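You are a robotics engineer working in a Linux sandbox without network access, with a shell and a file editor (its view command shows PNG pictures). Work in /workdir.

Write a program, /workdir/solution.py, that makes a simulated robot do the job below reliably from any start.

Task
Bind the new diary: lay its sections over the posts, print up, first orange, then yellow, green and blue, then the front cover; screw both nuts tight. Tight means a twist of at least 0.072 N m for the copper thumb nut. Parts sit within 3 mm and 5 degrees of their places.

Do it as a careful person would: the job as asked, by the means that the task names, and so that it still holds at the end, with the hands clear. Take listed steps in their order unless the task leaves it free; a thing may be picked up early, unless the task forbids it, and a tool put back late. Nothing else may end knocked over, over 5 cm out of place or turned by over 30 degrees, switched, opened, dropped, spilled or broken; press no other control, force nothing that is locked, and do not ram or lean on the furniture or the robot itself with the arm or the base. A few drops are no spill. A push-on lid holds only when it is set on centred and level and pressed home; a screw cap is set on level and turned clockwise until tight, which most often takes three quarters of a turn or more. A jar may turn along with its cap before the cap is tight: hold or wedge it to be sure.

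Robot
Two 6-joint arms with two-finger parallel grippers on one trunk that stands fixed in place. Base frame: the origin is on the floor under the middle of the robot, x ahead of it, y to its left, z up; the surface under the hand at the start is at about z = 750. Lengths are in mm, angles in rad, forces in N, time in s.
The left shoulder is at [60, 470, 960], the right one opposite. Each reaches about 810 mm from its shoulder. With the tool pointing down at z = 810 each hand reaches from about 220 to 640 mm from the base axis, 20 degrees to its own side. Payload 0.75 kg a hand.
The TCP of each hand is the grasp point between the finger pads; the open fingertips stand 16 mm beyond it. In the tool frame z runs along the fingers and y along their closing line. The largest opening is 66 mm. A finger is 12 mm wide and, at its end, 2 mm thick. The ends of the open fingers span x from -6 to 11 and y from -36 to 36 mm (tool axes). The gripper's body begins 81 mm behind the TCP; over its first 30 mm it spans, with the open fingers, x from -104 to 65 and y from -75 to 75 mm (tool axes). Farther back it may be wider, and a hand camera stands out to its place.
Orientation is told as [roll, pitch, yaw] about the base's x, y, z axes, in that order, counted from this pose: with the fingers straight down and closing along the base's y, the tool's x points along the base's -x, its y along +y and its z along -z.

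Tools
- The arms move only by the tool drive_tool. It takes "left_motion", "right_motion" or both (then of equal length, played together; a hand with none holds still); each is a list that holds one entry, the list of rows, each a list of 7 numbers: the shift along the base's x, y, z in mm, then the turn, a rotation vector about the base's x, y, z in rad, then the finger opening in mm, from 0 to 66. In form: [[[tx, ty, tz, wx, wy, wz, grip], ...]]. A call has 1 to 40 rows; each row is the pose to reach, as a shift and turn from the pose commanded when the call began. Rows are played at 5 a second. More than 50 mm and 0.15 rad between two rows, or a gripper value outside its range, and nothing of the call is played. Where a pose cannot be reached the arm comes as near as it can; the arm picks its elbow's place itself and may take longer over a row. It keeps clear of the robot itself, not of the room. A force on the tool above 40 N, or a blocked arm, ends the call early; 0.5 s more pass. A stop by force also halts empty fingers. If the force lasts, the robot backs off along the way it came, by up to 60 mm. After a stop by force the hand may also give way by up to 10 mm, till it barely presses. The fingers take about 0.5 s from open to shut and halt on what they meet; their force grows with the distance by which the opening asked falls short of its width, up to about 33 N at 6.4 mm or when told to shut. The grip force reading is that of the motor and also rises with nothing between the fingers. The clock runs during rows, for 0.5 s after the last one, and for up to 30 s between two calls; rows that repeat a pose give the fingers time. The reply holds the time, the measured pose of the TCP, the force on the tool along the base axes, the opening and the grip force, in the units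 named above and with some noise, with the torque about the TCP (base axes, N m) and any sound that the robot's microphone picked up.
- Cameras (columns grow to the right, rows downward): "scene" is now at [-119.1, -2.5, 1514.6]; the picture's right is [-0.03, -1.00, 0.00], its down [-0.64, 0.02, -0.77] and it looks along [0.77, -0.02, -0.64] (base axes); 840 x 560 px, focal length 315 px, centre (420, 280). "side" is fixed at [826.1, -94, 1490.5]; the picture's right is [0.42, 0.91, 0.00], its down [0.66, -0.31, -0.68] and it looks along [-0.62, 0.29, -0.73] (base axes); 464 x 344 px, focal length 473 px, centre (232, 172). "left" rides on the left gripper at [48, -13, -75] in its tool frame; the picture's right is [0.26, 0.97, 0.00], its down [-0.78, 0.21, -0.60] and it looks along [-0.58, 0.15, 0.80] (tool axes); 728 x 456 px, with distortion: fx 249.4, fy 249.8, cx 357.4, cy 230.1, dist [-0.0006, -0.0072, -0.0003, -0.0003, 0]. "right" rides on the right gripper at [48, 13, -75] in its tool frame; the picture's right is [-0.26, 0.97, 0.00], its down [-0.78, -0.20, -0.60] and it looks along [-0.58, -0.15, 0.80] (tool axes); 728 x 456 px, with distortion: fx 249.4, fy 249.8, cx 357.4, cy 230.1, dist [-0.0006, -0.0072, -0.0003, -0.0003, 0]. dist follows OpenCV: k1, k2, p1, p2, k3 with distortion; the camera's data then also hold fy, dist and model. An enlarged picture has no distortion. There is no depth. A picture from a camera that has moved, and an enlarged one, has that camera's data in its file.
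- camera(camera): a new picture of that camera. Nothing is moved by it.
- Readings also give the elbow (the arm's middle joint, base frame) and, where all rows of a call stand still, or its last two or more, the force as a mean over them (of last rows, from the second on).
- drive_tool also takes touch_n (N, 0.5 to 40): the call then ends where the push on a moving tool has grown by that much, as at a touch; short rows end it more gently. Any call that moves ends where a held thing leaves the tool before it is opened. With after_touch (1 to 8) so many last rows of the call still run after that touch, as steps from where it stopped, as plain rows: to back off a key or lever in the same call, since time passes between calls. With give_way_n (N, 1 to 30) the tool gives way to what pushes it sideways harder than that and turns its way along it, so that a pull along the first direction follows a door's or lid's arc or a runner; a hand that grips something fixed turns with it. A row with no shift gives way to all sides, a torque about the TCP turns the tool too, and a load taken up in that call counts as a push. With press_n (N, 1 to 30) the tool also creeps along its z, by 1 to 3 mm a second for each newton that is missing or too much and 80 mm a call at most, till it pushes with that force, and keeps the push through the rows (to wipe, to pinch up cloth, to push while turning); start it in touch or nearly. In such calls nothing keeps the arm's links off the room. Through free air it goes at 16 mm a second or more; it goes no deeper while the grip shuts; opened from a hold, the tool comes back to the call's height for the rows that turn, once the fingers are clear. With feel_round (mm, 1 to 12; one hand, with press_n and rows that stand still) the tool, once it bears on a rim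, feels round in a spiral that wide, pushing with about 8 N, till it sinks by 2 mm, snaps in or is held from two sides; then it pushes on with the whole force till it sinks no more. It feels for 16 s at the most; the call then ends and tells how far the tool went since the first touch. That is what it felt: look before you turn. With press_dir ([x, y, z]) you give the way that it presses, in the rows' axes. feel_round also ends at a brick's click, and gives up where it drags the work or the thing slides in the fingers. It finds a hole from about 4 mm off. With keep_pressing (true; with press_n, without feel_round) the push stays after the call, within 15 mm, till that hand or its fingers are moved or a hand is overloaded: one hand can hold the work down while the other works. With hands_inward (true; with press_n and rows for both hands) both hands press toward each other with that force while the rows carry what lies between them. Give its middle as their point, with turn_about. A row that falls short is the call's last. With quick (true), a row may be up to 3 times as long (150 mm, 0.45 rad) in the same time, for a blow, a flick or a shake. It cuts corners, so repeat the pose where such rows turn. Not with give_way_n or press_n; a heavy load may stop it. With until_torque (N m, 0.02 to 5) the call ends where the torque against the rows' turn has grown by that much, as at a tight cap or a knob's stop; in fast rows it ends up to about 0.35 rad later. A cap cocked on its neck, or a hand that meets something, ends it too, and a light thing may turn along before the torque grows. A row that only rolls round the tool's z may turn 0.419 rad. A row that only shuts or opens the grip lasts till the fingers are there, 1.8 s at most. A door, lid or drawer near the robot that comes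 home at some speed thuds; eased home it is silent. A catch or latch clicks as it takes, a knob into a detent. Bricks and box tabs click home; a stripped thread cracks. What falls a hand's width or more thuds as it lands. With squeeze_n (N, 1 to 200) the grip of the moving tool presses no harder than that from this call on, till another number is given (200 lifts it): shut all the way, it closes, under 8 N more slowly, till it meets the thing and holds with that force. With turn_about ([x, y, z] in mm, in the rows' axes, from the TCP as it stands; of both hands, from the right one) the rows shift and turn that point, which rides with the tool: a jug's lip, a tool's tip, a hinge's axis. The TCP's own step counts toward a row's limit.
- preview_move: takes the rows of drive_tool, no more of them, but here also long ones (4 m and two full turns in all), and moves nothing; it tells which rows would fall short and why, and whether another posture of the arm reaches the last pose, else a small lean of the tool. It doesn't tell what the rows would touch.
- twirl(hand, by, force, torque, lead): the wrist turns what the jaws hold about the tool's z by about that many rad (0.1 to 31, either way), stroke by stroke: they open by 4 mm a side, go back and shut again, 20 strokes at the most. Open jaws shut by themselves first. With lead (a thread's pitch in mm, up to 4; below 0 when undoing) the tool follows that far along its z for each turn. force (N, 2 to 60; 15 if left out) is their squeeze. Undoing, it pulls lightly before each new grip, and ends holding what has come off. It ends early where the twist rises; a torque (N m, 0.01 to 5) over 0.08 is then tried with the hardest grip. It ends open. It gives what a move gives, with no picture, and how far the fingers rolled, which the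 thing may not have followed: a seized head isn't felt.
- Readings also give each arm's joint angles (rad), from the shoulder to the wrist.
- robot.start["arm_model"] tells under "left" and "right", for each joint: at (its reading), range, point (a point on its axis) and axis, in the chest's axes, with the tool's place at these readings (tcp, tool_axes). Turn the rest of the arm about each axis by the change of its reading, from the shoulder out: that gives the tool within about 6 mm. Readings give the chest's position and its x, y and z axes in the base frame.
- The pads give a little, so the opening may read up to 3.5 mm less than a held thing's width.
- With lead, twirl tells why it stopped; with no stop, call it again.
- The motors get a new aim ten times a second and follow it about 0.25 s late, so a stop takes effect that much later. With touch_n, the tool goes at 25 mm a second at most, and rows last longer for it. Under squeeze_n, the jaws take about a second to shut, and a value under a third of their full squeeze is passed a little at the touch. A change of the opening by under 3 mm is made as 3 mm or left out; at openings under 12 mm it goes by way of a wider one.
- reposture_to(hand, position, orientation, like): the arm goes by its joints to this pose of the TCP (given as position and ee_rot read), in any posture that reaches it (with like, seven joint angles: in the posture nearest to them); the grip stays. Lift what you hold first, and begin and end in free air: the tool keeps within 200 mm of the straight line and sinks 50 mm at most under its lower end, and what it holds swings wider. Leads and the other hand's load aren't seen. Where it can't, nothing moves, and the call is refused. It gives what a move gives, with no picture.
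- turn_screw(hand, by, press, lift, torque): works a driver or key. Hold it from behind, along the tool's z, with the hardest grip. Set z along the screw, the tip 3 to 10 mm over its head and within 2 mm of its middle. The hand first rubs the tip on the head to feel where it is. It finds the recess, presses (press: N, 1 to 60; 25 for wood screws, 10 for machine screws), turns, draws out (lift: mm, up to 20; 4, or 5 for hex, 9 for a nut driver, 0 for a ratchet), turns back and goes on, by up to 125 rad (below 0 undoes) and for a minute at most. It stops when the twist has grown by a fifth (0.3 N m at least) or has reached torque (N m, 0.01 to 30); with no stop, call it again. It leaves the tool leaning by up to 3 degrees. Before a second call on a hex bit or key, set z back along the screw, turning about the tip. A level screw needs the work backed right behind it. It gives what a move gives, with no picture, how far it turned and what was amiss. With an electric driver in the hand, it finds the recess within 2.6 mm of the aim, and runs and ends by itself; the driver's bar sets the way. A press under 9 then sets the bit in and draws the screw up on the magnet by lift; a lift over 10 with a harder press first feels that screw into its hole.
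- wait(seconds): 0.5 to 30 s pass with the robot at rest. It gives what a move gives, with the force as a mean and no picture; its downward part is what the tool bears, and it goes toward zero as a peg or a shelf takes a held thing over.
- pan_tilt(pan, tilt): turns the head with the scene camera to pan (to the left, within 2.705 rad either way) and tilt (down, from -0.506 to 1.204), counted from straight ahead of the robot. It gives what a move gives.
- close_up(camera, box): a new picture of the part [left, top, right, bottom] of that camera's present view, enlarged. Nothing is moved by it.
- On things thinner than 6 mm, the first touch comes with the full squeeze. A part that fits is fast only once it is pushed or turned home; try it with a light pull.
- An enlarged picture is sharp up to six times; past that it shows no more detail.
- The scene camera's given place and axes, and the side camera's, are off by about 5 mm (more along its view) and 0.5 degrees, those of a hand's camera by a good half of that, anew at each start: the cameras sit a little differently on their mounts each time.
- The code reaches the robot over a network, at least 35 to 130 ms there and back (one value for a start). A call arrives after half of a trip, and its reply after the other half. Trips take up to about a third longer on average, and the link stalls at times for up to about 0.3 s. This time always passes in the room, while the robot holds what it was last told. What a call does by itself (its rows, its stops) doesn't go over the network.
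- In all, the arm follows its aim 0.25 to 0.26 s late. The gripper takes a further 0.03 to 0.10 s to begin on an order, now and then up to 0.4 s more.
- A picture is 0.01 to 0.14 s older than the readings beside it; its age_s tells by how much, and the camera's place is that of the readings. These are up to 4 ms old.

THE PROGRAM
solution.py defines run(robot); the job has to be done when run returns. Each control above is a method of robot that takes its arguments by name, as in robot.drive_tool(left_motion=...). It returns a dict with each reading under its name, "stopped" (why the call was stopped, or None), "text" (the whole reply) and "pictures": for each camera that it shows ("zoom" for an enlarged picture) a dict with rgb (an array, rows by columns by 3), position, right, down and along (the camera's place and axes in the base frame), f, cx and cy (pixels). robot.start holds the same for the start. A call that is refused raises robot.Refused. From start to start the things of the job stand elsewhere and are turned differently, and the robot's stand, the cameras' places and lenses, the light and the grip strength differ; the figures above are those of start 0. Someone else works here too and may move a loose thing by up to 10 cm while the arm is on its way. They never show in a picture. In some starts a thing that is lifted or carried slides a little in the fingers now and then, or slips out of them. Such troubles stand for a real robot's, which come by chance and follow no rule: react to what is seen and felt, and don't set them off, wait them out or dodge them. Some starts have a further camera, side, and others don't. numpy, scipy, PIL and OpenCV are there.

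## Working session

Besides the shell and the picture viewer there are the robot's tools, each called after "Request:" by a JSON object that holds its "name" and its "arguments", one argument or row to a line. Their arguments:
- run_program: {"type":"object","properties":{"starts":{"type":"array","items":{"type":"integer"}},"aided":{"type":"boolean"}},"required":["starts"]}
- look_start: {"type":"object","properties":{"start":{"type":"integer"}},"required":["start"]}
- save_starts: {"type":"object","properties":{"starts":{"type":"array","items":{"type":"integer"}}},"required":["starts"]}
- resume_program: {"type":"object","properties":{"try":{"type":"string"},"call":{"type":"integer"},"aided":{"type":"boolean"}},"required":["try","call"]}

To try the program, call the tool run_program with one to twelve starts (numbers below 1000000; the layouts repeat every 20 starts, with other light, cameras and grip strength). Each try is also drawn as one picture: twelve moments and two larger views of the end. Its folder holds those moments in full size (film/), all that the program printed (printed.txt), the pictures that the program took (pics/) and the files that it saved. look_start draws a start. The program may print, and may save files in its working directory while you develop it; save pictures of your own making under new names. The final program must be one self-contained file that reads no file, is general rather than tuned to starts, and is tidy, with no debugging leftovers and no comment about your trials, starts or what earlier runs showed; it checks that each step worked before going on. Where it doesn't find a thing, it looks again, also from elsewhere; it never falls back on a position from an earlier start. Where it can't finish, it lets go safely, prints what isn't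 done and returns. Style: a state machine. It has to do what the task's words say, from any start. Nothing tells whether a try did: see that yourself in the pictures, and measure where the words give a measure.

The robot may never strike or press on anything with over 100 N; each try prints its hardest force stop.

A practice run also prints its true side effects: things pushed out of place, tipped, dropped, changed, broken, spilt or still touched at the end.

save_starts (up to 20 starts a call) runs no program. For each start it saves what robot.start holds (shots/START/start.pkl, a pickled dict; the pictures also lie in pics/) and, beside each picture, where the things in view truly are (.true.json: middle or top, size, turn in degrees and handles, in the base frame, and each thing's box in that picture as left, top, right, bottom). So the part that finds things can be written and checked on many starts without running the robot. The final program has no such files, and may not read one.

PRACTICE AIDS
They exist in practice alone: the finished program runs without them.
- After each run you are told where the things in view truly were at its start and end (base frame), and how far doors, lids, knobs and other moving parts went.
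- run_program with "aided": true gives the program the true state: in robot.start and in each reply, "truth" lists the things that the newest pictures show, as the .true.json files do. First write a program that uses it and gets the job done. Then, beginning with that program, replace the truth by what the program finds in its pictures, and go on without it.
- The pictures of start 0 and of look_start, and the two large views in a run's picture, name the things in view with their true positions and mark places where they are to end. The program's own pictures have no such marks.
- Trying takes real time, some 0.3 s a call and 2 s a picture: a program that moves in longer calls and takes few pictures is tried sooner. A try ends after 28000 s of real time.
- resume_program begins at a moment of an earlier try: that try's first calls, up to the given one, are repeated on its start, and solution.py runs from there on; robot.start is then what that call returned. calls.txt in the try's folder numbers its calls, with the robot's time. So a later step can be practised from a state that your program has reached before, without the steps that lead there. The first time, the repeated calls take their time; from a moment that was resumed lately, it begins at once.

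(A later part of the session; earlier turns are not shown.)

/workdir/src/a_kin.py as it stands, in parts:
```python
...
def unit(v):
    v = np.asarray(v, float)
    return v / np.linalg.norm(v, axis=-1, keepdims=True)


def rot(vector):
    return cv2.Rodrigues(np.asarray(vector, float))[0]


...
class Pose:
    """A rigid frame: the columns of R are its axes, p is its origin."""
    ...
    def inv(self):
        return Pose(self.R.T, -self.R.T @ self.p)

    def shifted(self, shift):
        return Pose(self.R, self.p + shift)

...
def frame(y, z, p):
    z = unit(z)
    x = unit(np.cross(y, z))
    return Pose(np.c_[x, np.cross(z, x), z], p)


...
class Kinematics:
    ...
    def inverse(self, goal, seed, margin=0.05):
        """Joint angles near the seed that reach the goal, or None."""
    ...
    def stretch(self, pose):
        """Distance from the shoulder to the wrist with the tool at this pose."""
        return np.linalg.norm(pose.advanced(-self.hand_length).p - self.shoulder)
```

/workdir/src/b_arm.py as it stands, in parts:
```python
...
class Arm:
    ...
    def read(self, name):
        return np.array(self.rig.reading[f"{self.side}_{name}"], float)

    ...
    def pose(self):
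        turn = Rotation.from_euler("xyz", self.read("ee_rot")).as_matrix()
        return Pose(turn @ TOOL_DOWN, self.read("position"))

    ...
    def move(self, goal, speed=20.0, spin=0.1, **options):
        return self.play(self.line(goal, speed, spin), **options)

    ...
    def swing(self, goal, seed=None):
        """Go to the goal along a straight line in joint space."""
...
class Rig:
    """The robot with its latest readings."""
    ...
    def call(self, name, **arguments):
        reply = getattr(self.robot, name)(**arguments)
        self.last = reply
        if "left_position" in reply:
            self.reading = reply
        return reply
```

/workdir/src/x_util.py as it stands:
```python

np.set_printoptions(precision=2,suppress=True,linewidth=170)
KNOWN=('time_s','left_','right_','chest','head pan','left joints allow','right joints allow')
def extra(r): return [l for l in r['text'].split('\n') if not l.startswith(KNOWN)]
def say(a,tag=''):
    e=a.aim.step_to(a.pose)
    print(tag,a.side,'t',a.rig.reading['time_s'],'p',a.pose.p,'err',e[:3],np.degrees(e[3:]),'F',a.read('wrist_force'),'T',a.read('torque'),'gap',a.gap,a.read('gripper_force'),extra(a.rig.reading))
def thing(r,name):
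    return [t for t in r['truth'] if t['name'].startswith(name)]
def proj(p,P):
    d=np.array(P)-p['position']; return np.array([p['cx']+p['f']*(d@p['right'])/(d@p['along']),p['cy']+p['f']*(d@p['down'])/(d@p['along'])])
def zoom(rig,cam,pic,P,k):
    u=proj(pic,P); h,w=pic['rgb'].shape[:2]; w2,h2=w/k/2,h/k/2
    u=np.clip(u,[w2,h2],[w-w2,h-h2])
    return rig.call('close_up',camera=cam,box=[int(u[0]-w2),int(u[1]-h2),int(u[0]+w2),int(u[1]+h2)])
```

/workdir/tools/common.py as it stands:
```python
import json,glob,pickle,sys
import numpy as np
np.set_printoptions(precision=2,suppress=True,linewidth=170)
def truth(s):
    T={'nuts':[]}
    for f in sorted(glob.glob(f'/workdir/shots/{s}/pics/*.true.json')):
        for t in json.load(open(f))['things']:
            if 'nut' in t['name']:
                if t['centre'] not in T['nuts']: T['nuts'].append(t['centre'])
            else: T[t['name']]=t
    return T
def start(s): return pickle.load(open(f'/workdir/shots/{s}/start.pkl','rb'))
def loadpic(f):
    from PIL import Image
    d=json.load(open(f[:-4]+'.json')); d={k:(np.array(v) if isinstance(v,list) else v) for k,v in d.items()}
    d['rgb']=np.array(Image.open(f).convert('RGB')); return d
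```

View /workdir/tmp/m.png

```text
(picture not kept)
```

```bash
cd /workdir; cat > src/c_cam.py <<'E'


# ---------------------------------------------------------------- cameras

class View:
    """A picture with its pinhole camera; `pose` has x right, y down and z along the view."""

    def __init__(self, picture):
        self.f, self.centre = float(picture["f"]), np.array([picture["cx"], picture["cy"]], float)
        self.pose = frame(picture["down"], picture["along"], picture["position"])
        self.rgb = np.ascontiguousarray(picture["rgb"], np.uint8)
        if "dist" in picture:
            ideal = np.array([[self.f, 0, self.centre[0]], [0, self.f, self.centre[1]], [0, 0, 1]])
            real = ideal.copy()
            real[1, 1] = picture["fy"]
            self.rgb = cv2.undistort(self.rgb, real, np.array(picture["dist"], float), None, ideal)
        self.size = np.array(self.rgb.shape[1::-1])

    def project(self, points, pose=None):
        local = (pose or self.pose).inv()(points)
        return self.centre - 0.5 + self.f * local[..., :2] / np.maximum(local[..., 2:], 1e-3)

    def rays(self, pixels):
        flat = (np.asarray(pixels, float) + 0.5 - self.centre) / self.f
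        return unit(np.concatenate([flat, np.ones_like(flat[..., :1])], -1) @ self.pose.R.T)

    def on_level(self, pixels, height):
        rays = self.rays(pixels)
        return self.pose.p + rays * (height - self.pose.p[2]) / rays[..., 2:]
E
cat > tmp/e2.py <<'E'
import pickle
def run(robot):
    rig=Rig(robot); L,R=rig.left,rig.right; s=robot.start
    c=np.array(thing(s,'back cover')[0]['centre']); c[2]=803
    log=[]
    home={a.side:a.aim.shifted([-30,150*sg,30]) for a,sg in ((L,1),(R,-1))}
    mount={a.side:a.pose.inv()@View(s['pictures'][a.side]).pose for a in (L,R)}
    for a in (L,R): a.move(home[a.side]); print(mount[a.side].p,mount[a.side].R)
    rig.call('pan_tilt',pan=0.0,tilt=0.9); print(extra(rig.last))
    sc=rig.call('camera',camera='scene')['pictures']['scene']
    log.append(dict(cam='scene',pic=zoom(rig,'scene',sc,c,6)['pictures']['zoom']))
    log.append(dict(cam='scene2',pic=zoom(rig,'scene',sc,c+[0,270,0],6)['pictures']['zoom']))
    log.append(dict(cam='scene3',pic=zoom(rig,'scene',sc,[400,0,760],2.4)['pictures']['zoom']))
    rng=np.random.default_rng(1)
    for a,sg in ((L,1),(R,-1)):
        n=0; q0=a.joints
        for k in range(400):
            off=np.array([rng.uniform(-200,30),sg*rng.uniform(-30,220),rng.uniform(210,280)])
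            ang=rng.choice([0,0,1,-1,2])*np.pi/2+rng.uniform(-.3,.3)
            cam=frame([np.cos(ang),np.sin(ang),0],-off,c+off)
            cam=cam@Pose(rot([-0.35,0,0]))
            g=cam@mount[a.side].inv()
            q=a.kin.inverse(g,q0,0.2)
            if q is None or a.kin.stretch(g)>590 or q[5]<0.3 or abs(q[4])>1.6: continue
            a.swing(g,q); rig.call('wait',seconds=0.5); say(a)
            v=View(s['pictures'][a.side]); u=v.project(c,a.pose@mount[a.side])
            u=np.clip(u,[227,142],[500,313])
            rd={k:v for k,v in rig.reading.items() if k.startswith(a.side)}
            p=rig.call('close_up',camera=a.side,box=[int(u[0]-227),int(u[1]-142),int(u[0]+227),int(u[1]+142)])['pictures']['zoom']
            log.append(dict(cam=a.side,pic=p,rd=rd,aim=(a.aim.R,a.aim.p)))
            n+=1
            if n==16: break
        a.swing(home[a.side],q0)
    pickle.dump(log,open('log.pkl','wb'))
E
cat src/a_kin.py src/b_arm.py src/c_cam.py src/x_util.py tmp/e2.py > solution.py
```

```text
(no output)
```

Request:
{"name": "run_program", "arguments": {
  "starts": [0,8],
  "aided": true
}}

```text
start 0: the program ran to its end; ended at 192 s after 105 calls; force stops 0; side effects: none; picture: runs/005_start0/film.png
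truly, at the start (base frame, mm): orange diary section middle [389.0, 193.0, 810.0], turned -93.0 degrees; yellow diary section middle [394.0, 307.0, 810.0], turned -93.0 degrees; green diary section middle [387.0, 155.0, 810.0], turned -93.0 degrees; blue diary section middle [392.0, 269.0, 810.0], turned -93.0 degrees; front cover middle [390.0, 231.0, 812.0], turned 87.0 degrees; copper thumb nut middle [494.0, 171.0, 755.0], turned -21.0 degrees; copper thumb nut middle [372.0, 65.0, 755.0], turned -143.0 degrees; back cover middle [405.0, -47.0, 816.0], turned -90.0 degrees; binding cradle middle [405.0, -46.0, 776.0], turned -90.0 degrees; letter sorter middle [390.0, 231.0, 770.0], turned -93.0 degrees; red travel brush middle [377.0, 498.0, 811.0], turned -90.0 degrees; blue travel brush middle [433.0, 498.0, 811.0], turned -90.0 degrees; january card middle [574.0, -105.0, 750.0], turned -98.0 degrees; ink pad lid middle [584.0, 250.0, 765.0], turned to -0.0 degrees (shut 0.0, open 175.0); swatch card middle [582.0, 25.0, 750.0], turned -79.0 degrees; ink pad middle [585.0, 250.0, 756.0], turned -90.0 degrees
truly, at the end (base frame, mm): orange diary section middle [389.0, 193.0, 810.0], turned -93.0 degrees; yellow diary section middle [394.0, 307.0, 810.0], turned -93.0 degrees; green diary section middle [387.0, 155.0, 810.0], turned -93.0 degrees; blue diary section middle [392.0, 269.0, 810.0], turned -93.0 degrees; front cover middle [390.0, 231.0, 812.0], turned 87.0 degrees; copper thumb nut middle [494.0, 171.0, 755.0], turned -21.0 degrees; copper thumb nut middle [372.0, 65.0, 755.0], turned -143.0 degrees; red travel brush middle [377.0, 498.0, 811.0], turned -90.0 degrees; blue travel brush middle [433.0, 498.0, 811.0], turned -90.0 degrees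; back cover middle [405.0, -47.0, 816.0], turned -90.0 degrees; binding cradle middle [405.0, -46.0, 776.0], turned -90.0 degrees; brush holder middle [405.0, 498.0, 753.0], turned -90.0 degrees; letter sorter middle [390.0, 231.0, 770.0], turned -93.0 degrees; mixing dish middle [385.0, 603.0, 748.0], turned -90.0 degrees; water pot lid middle [520.0, 488.0, 745.0], turned -90.0 degrees; pencil middle [555.0, -320.0, 754.0], turned -87.0 degrees
truly, parts that move: ink pad lid turns from 0 (shut) to 175 (open) degrees: -0 at the start, -0 to -0 on the way, -0 at the end; paint tin lid turns from 0 (shut) to 115 (open) degrees: -0 at the start, -0 to -0 on the way, -0 at the end
 0.12 -0.12] gap 65.9 0.0 []
 left t 88.3 p [412.3  49.  940.5] err [ -2.87  -1.36 -13.04] [0.94 1.14 0.63] F [ 9.9 -9.  -0.8] T [0.11 0.01 0.04] gap 65.9 0.1 []
 left t 91.5 p [358.3  59.9 971.3] err [ 1.83  1.38 -9.  ] [0.64 0.55 0.56] F [ 7.  -6.2  0.1] T [ 0.05  0.11 -0.13] gap 65.9 0.1 []
 right t 102.5 p [384.5 -63.8 969.9] err [-0.27 -2.76  0.81] [-0.64  2.44 -0.58] F [ -7.7 -11.   -3.8] T [-0.01  0.06 -0.09] gap 65.9 0.0 []
 right t 108.8 p [305.9 -67.7 977.3] err [ 2.51 -0.63 -3.53] [-0.57  0.34  0.55] F [5.  7.1 1.9] T [-0.12  0.06  0.07] gap 65.9 0.2 []
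 right t 113.3 p [ 381.2 -205.  1008.1] err [ 0.39  2.71 -0.21] [0.45 1.2  0.  ] F [7.2 4.1 1.1] T [-0.1  -0.05 -0.08] gap 65.9 0.0 []
 right t 119.8 p [400.  -78.9 979.1] err [ 0.43 -3.94  0.42] [-1.52 -0.42 -0.2 ] F [-4.4 -5.9 -0.2] T [-0.05  0.1   0.11] gap 65.9 0.1 []
 right t 126.5 p [ 318.7 -180.   995.1] err [-0.99  2.09  2.25] [0.57 1.12 0.19] F [ 4.6  5.2 -0.1] T [-0.13  0.1  -0.04] gap 65.9 0.1 []
 right t 132.3 p [ 363.9 -128.5  991.7] err [-0.52 -3.95  1.18] [-0.47  2.69 -0.27] F [-5.6 -6.7 -3.2] T [ 0.1  0.  -0.1] gap 65.9 0.1 []
 right t 138.4 p [ 345.6 -142.5  980. ] err [-1.22  2.37 -0.4 ] [0.25 0.37 0.55] F [5.5 4.9 1.5] T [-0.15  0.04  0.13] gap 65.9 0.1 []
 right t 141.6 p [ 280.3 -128.3 1023.3] err [ 1.48 -1.92 -3.24] [-0.55  0.26  0.05] F [ 1.8  2.4 -1.6] T [-0.13  0.06  0.05] gap 65.9 0.1 []
 right t 147.5 p [390.8 -75.2 958.6] err [-3.54 -0.65  1.22] [-0.28  2.1   0.22] F [-6.8 -6.3 -0.8] T [-0.04  0.13 -0.1 ] gap 65.9 0.0 []
 right t 151.2 p [ 352.  -147.5  999.6] err [-0.98  1.6  -1.25] [-1.15  2.77  0.55] F [4.8 7.8 1.9] T [-0.12  0.07 -0.07] gap 65.9 0.1 []
 right t 157.7 p [ 287.3 -113.3  991.8] err [ 2.21 -0.63  1.02] [-0.31  0.    0.44] F [ 3.5  3.1 -0.3] T [ 0.08 -0.02  0.12] gap 65.9 0.1 []
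 right t 160.9 p [305.7 -64.5 998.9] err [ 1.14 -3.1   1.37] [ 0.34  0.49 -0.03] F [-4.  -9.1 -3.1] T [ 0.13  0.   -0.05] gap 65.9 0.0 []
 right t 165.4 p [ 387.  -185.1  999.3] err [ 0.09  0.55 -1.27] [ 0.39  1.08 -0.15] F [9.4 3.3 0.1] T [0.02 0.09 0.06] gap 65.9 0.0 []
 right t 172.9 p [ 296.8 -145.9  978.7] err [ 1.93 -1.04  1.93] [-1.31  2.32  0.14] F [3.3 5.9 0. ] T [-0.04  0.01 -0.09] gap 65.9 0.1 []
 right t 180.3 p [ 372.2 -167.8  989.3] err [-4.6  -0.5   1.95] [0.45 0.57 0.56] F [-7.1 -2.6 -1.4] T [-0.06 -0.12  0.01] gap 65.9 0.1 []
 right t 187.0 p [268.7 -34.5 996.3] err [ 1.85 -2.08  0.57] [-0.47  1.94 -0.46] F [ -1.9 -12.   -2.8] T [0.09 0.06 0.03] gap 65.9 0.0 []

start 8: the program ran to its end; ended at 186 s after 105 calls; force stops 0; side effects: none; picture: runs/005_start8/film.png
truly, at the start (base frame, mm): orange diary section middle [378.0, 185.0, 810.0], turned -96.0 degrees; yellow diary section middle [389.0, 298.0, 810.0], turned -96.0 degrees; green diary section middle [374.0, 147.0, 810.0], turned -96.0 degrees; blue diary section middle [385.0, 261.0, 810.0], turned -96.0 degrees; front cover middle [382.0, 223.0, 812.0], turned 84.0 degrees; copper thumb nut middle [408.0, 93.0, 755.0], turned -39.0 degrees; copper thumb nut middle [468.0, 67.0, 755.0], turned 26.0 degrees; back cover middle [355.0, -47.0, 816.0], turned -90.0 degrees; binding cradle middle [355.0, -46.0, 776.0], turned -90.0 degrees; letter sorter middle [382.0, 223.0, 770.0], turned -96.0 degrees; january card middle [524.0, -105.0, 750.0], turned -98.0 degrees; blue travel brush middle [383.0, 498.0, 811.0], turned -90.0 degrees; red travel brush middle [327.0, 498.0, 811.0], turned -90.0 degrees; swatch card middle [532.0, 25.0, 750.0], turned -79.0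 degrees; ink pad lid middle [534.0, 250.0, 765.0], turned to -0.0 degrees (shut 0.0, open 175.0); ink pad middle [535.0, 250.0, 756.0], turned -90.0 degrees
truly, at the end (base frame, mm): orange diary section middle [378.0, 185.0, 810.0], turned -96.0 degrees; yellow diary section middle [389.0, 298.0, 810.0], turned -96.0 degrees; green diary section middle [374.0, 147.0, 810.0], turned -96.0 degrees; blue diary section middle [385.0, 261.0, 810.0], turned -96.0 degrees; front cover middle [382.0, 223.0, 812.0], turned 84.0 degrees; copper thumb nut middle [408.0, 93.0, 755.0], turned -39.0 degrees; copper thumb nut middle [468.0, 67.0, 755.0], turned 26.0 degrees; red travel brush middle [327.0, 498.0, 811.0], turned -90.0 degrees; back cover middle [355.0, -47.0, 816.0], turned -90.0 degrees; blue travel brush middle [383.0, 498.0, 811.0], turned -90.0 degrees; binding cradle middle [355.0, -46.0, 776.0], turned -90.0 degrees; brush holder middle [355.0, 498.0, 753.0], turned -90.0 degrees; water pot lid middle [470.0, 488.0, 745.0], turned -90.0 degrees; pencil middle [505.0, -320.0, 754.0], turned -87.0 degrees; january card middle [524.0, -105.0, 750.0], turned -98.0 degrees; steel water pot middle [470.0, 563.0, 757.0], turned -90.0 degrees
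truly, parts that move: ink pad lid turns from 0 (shut) to 175 (open) degrees: -0 at the start, -0 to -0 on the way, -0 at the end; heat tool switch slides from 0 (shut) to 10 (open) mm: 0 at the start, 0 to 0 on the way, 0 at the end; paint tin lid turns from 0 (shut) to 115 (open) degrees: -0 at the start, -0 to -0 on the way, -0 at the end
 -0.14] gap 66.1 0.1 []
 left t 85.0 p [363.9  51.2 941.8] err [ -1.01   0.56 -11.58] [0.96 0.91 0.81] F [ 7.8 -7.5 -1.2] T [0.04 0.09 0.05] gap 66.1 0.1 []
 left t 88.0 p [307.1  60.2 972.7] err [ 0.95  1.5  -7.42] [ 0.89 -0.06  0.54] F [ 6.1 -6.  -0.5] T [ 0.08  0.08 -0.11] gap 66.1 0.2 []
 right t 98.9 p [335.2 -64.2 972.2] err [ 0.82 -2.5   3.16] [-0.58  2.24 -0.6 ] F [-4.9 -8.2 -2.1] T [ 0.06  0.03 -0.04] gap 66.1 0.1 []
 right t 105.0 p [254.2 -66.4 980.8] err [1.4  0.22 0.18] [-0.65  0.08  0.48] F [3.3 8.5 0.6] T [-0.18 -0.04  0.06] gap 66.1 0.0 []
 right t 109.5 p [ 328.9 -205.5 1012.5] err [-1.17  2.04  4.02] [ 0.51  1.07 -0.1 ] F [4.7 3.  0. ] T [-0.06  0.04  0.01] gap 66.1 0.2 []
 right t 115.9 p [349.7 -77.6 981.6] err [-0.25 -3.29  2.74] [-1.74 -0.6  -0.44] F [-5.1 -7.6 -2.5] T [ 0.09 -0.04  0.05] gap 66.1 0.1 []
 right t 122.4 p [ 267.9 -180.4  998.3] err [-1.05  1.47  5.5 ] [0.22 0.72 0.36] F [3.2 4.  1.8] T [-0.08  0.02 -0.03] gap 66.1 0.2 []
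 right t 127.8 p [ 313.1 -129.8  994. ] err [-0.98 -4.61  3.74] [-0.43  2.31  0.09] F [-3.  -6.5 -2.4] T [ 0.11 -0.03 -0.08] gap 66.1 0.0 []
 right t 133.7 p [ 294.7 -143.7  982.7] err [-1.44  0.81  2.24] [0.15 0.37 0.65] F [5.4 5.1 1.1] T [-0.1  -0.01  0.16] gap 66.1 0.1 []
 right t 136.6 p [ 228.3 -127.6 1023.8] err [ 0.08 -1.7  -2.68] [-0.81  0.17  0.03] F [ 1.8 -0.7 -3.5] T [ 0.05 -0.01  0.08] gap 66.1 0.0 []
 right t 142.4 p [339.8 -76.3 960.8] err [-4.01 -1.19  3.51] [-0.38  1.89  0.23] F [-6.2 -7.6 -2.1] T [ 0.01 -0.09 -0.07] gap 66.1 0.2 []
 right t 145.9 p [ 301.  -147.5 1002.8] err [-1.83  2.29  2.25] [-1.02  2.4   0.7 ] F [4.3 5.7 2.1] T [-0.09  0.09 -0.09] gap 66.1 0.0 []
 right t 152.3 p [ 235.6 -112.9  993.5] err [ 1.14 -0.66  2.86] [-0.16 -0.29  0.29] F [ 2.3  3.4 -0.5] T [ 0.02 -0.07  0.11] gap 66.1 0.1 []
 right t 155.2 p [254.4 -65.1 999.5] err [ 0.53 -3.92  2.22] [ 0.23  0.22 -0.01] F [-1.9 -8.4 -2.9] T [ 0.06 -0.01 -0.04] gap 66.1 0.1 []
 right t 159.3 p [ 334.6 -183.7 1003.3] err [-1.6   1.72  2.52] [ 0.4   1.11 -0.14] F [6.3 4.5 0.7] T [-0.1   0.11  0.02] gap 66.1 0.0 []
 right t 166.7 p [ 245.7 -146.6  980.6] err [ 0.84 -1.03  4.12] [-1.3   2.08  0.07] F [ 2.4  6.  -0.3] T [ 0.    0.1  -0.09] gap 66.1 0.1 []
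 right t 173.8 p [ 321.2 -168.3  991.3] err [-4.89 -1.26  3.79] [0.34 0.38 0.67] F [-6.2 -3.6 -0.9] T [-0.06 -0.15  0.02] gap 66.1 0.1 []
 right t 180.5 p [217.3 -35.3 998.6] err [ 0.89 -2.27  3.03] [-0.59  1.75 -0.14] F [ -1.  -12.1  -3. ] T [0.14 0.07 0.05] gap 66.1 0.0 []
```

```bash
cd /workdir; ls runs/005_start0; head -8 runs/005_start0/printed.txt; cat > tmp/v1.py <<'E'
import sys; sys.path.insert(0,'tools')
from common import *
import cv2
log=pickle.load(open(glob.glob('runs/005_start0/**/log.pkl',recursive=True)[0],'rb'))
ims=[cv2.resize(l['pic']['rgb'],(260,163),interpolation=cv2.INTER_AREA) for l in log[3:]]
ims+= [ims[0]*0]*4
M=np.vstack([np.hstack(ims[i:i+6]) for i in range(0,36,6)])
top=np.hstack([log[0]['pic']['rgb'][:,60:780],log[1]['pic']['rgb'][:log[0]['pic']['rgb'].shape[0]]]) if log[1]['pic']['rgb'].shape[0]>=log[0]['pic']['rgb'].shape[0] else None
print([l['pic']['rgb'].shape for l in log[:4]],[(l['pic']['f'],l['pic']['cx'],l['pic']['cy']) for l in log[:4]])
cv2.imwrite('tmp/m.png',np.vstack([top[:,:1560],M])[:,:,::-1] if top is not None and top.shape[1]>=1560 else M[:,:,::-1])
E
python3 tmp/v1.py
```

```text
calls.txt
film
film.png
log.pkl
pics
printed.txt
solution.py
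[ 48.47 -12.95 -74.77] [[ 0.26 -0.78 -0.58]
 [ 0.97  0.2   0.15]
 [-0.   -0.6   0.8 ]]
[ 48.67  13.13 -74.29] [[-0.26 -0.78 -0.58]
 [ 0.97 -0.21 -0.15]
 [ 0.   -0.6   0.8 ]]
[]
 left t 16.2 p [239.7  62.4 982.7] err [3.17 1.28 2.37] [0.58 1.45 0.71] F [1.  0.1 2.5] T [0.01 0.04 0.14] gap 65.9 0.0 []
[(560, 840, 3), (560, 840, 3), (560, 840, 3), (453, 728, 3)] [(1875.8, 324.7, 256.2), (1875.8, 902.6, 256.2), (755.7, 422.4, 245.2), (390.5, 357.4, 368.3)]
```

View /workdir/tmp/m.png

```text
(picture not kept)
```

```bash
cd /workdir; cat > tmp/v2.py <<'E'
import sys; sys.path.insert(0,'tools')
from common import *
for f in ['a_kin','c_cam']: exec(open(f'src/{f}.py').read())
from scipy.ndimage import map_coordinates, gaussian_filter1d
from scipy.signal import find_peaks
for s,c in ((0,[405,-47]),(8,[355,-47])):
    log=pickle.load(open(f'runs/005_start{s}/log.pkl','rb'))
    v=View(log[0]['pic'])
    def prof(P):
        u=v.project(P); g=np.stack([map_coordinates(v.rgb[...,k].astype(float),[u[...,1],u[...,0]],order=1) for k in range(3)],-1).mean(0)
        return np.linalg.norm(gaussian_filter1d(g,3,axis=0,order=1),axis=1)
    t=np.arange(-110,110,0.1)
    for name,a,ws in (('x at y=0',0,np.arange(-8,8.)),('y at x=0',1,np.arange(-8,8.)),('y at x=-70',1,np.arange(-72,-66.,.5)),('y at x=70',1,np.arange(66,72.,.5)),('x at y=-62',0,np.arange(-64,-60.,.5))):
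        P=np.zeros((len(ws),len(t),3)); P[...,a]=t; P[...,1-a]=ws[:,None]; P+=[*c,803]
        g=prof(P); pk=find_peaks(g,height=0.8,distance=8)[0]
        print(s,name,[(round(float(t[i]),1),round(float(g[i]))) for i in pk])
    if s==0:
        for u in [(285,172),(285,307),(285,209),(284,344)]: print(u,v.on_level(u,832)-[*c,0],v.on_level(u,803)-[*c,0])
E
python3 tmp/v2.py
```

```text
0 x at y=0 [(-87.0, 3), (-86.0, 6), (-84.7, 8), (-73.0, 10), (-71.9, 5), (-67.5, 1), (-66.2, 29), (-64.9, 1), (72.5, 1), (74.0, 25), (75.5, 1), (79.0, 3), (79.9, 6), (91.6, 13), (95.2, 3)]
0 y at x=0 [(-59.0, 21), (-55.9, 29), (28.5, 28), (49.3, 5), (50.3, 10), (62.1, 8), (69.0, 2), (72.0, 1), (74.2, 1), (77.4, 1), (81.7, 1), (88.1, 1)]
0 y at x=-70 [(-68.8, 20), (-59.4, 9), (-58.3, 5), (-55.2, 4), (50.1, 5), (51.0, 10), (52.1, 1), (62.9, 6), (69.8, 2), (72.7, 1), (75.8, 1), (77.6, 1), (79.0, 1), (79.8, 1), (92.6, 1), (94.7, 3), (96.1, 3), (97.9, 3), (99.8, 1), (100.7, 2), (101.7, 1), (102.6, 2), (103.6, 3), (105.7, 2), (108.0, 1)]
0 y at x=70 [(-71.5, 1), (-70.2, 20), (-60.7, 9), (-59.7, 5), (-56.6, 28), (-55.3, 1), (26.5, 1), (27.7, 31), (28.9, 1), (35.5, 9), (37.2, 8), (39.3, 4), (48.5, 4), (49.5, 8), (50.6, 1), (61.4, 12)]
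0 x at y=-62 [(-108.7, 1), (-107.2, 1), (-106.1, 1), (-105.1, 2), (-103.5, 2), (-87.8, 4), (-86.8, 5), (-85.7, 8), (-74.2, 7), (-73.4, 5), (-59.4, 1), (-58.1, 21), (20.6, 9), (24.1, 2), (26.2, 1), (28.0, 1), (29.7, 1), (32.0, 1), (33.3, 1), (60.2, 4), (61.2, 4), (62.8, 6), (78.0, 1), (79.2, 5), (80.1, 1), (88.9, 1), (90.4, 22), (91.9, 1)]
(285, 172) [ 42.66  65.2  832.  ] [ 67.81  65.99 803.  ]
(285, 307) [-36.39  64.2  832.  ] [-14.68  64.95 803.  ]
(285, 209) [ 20.08  64.91 832.  ] [ 44.25  65.69 803.  ]
(284, 344) [-56.54  64.38 832.  ] [-35.71  65.13 803.  ]
8 x at y=0 [(-91.0, 7), (-89.8, 9), (-88.9, 1), (-78.1, 14), (-77.1, 7), (-71.9, 2), (-71.0, 43), (-70.1, 2), (69.5, 2), (70.4, 43), (71.2, 3), (75.8, 8), (76.8, 14), (77.6, 2), (87.4, 2), (88.3, 20), (89.5, 1), (93.2, 2), (94.2, 4), (95.4, 5)]
8 y at x=0 [(-48.3, 1), (-47.4, 31), (-46.5, 2), (-45.0, 1), (-44.1, 40), (-43.1, 1), (40.0, 1), (40.8, 40), (41.7, 1), (62.3, 9), (63.2, 15), (64.0, 1), (75.0, 10), (78.3, 1), (79.8, 1), (83.6, 2), (84.4, 2), (88.1, 1), (89.8, 1), (91.2, 1), (94.8, 1)]
8 y at x=-70 [(-58.3, 29), (-57.5, 3), (-48.7, 10), (-47.6, 8), (-45.2, 1), (-44.3, 33), (-43.4, 1), (40.6, 29), (41.5, 1), (62.0, 9), (62.8, 14), (63.7, 2), (74.7, 6), (79.8, 2), (82.6, 2), (84.7, 1), (86.6, 1), (90.2, 1), (91.6, 1), (93.4, 1), (95.2, 1), (99.8, 1), (108.3, 1)]
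8 y at x=70 [(-58.6, 2), (-57.7, 30), (-56.9, 2), (-48.0, 11), (-47.1, 8), (-44.7, 1), (-43.8, 31), (6.7, 2), (40.3, 1), (41.2, 35), (42.0, 2), (62.5, 8), (63.3, 14), (64.2, 2), (74.7, 2), (75.5, 17), (83.3, 1), (88.2, 1), (105.6, 1), (107.2, 2), (108.1, 1), (109.3, 6)]
8 x at y=-62 [(-96.5, 1), (-26.9, 1), (85.1, 9), (85.9, 13)]
```

```bash
cd /workdir; cat > tmp/v3.py <<'E'
import sys; sys.path.insert(0,'tools')
from common import *
import cv2
a=cv2.imread('runs/004_start0/pics/031_zoom.png')[230:520,170:680]
a=cv2.resize(a,None,fx=2,fy=2,interpolation=cv2.INTER_CUBIC)
def g(f): 
    b=cv2.imread(f); return (255*(b/255.)**0.45).astype(np.uint8)
b=np.hstack([g('shots/7/pics/000_right.png'),g('runs/004_start0/pics/013_left.png')])
M=np.zeros((a.shape[0]+456,1456,3),np.uint8); M[:a.shape[0],:a.shape[1]]=a; M[a.shape[0]:]=b
c=cv2.imread('runs/004_start0/pics/019_zoom.png')[:,40:400]; M[:c.shape[0],1030:1030+c.shape[1]]=c
cv2.imwrite('tmp/m.png',M)
E
python3 tmp/v3.py
```

```text
(no output)
```

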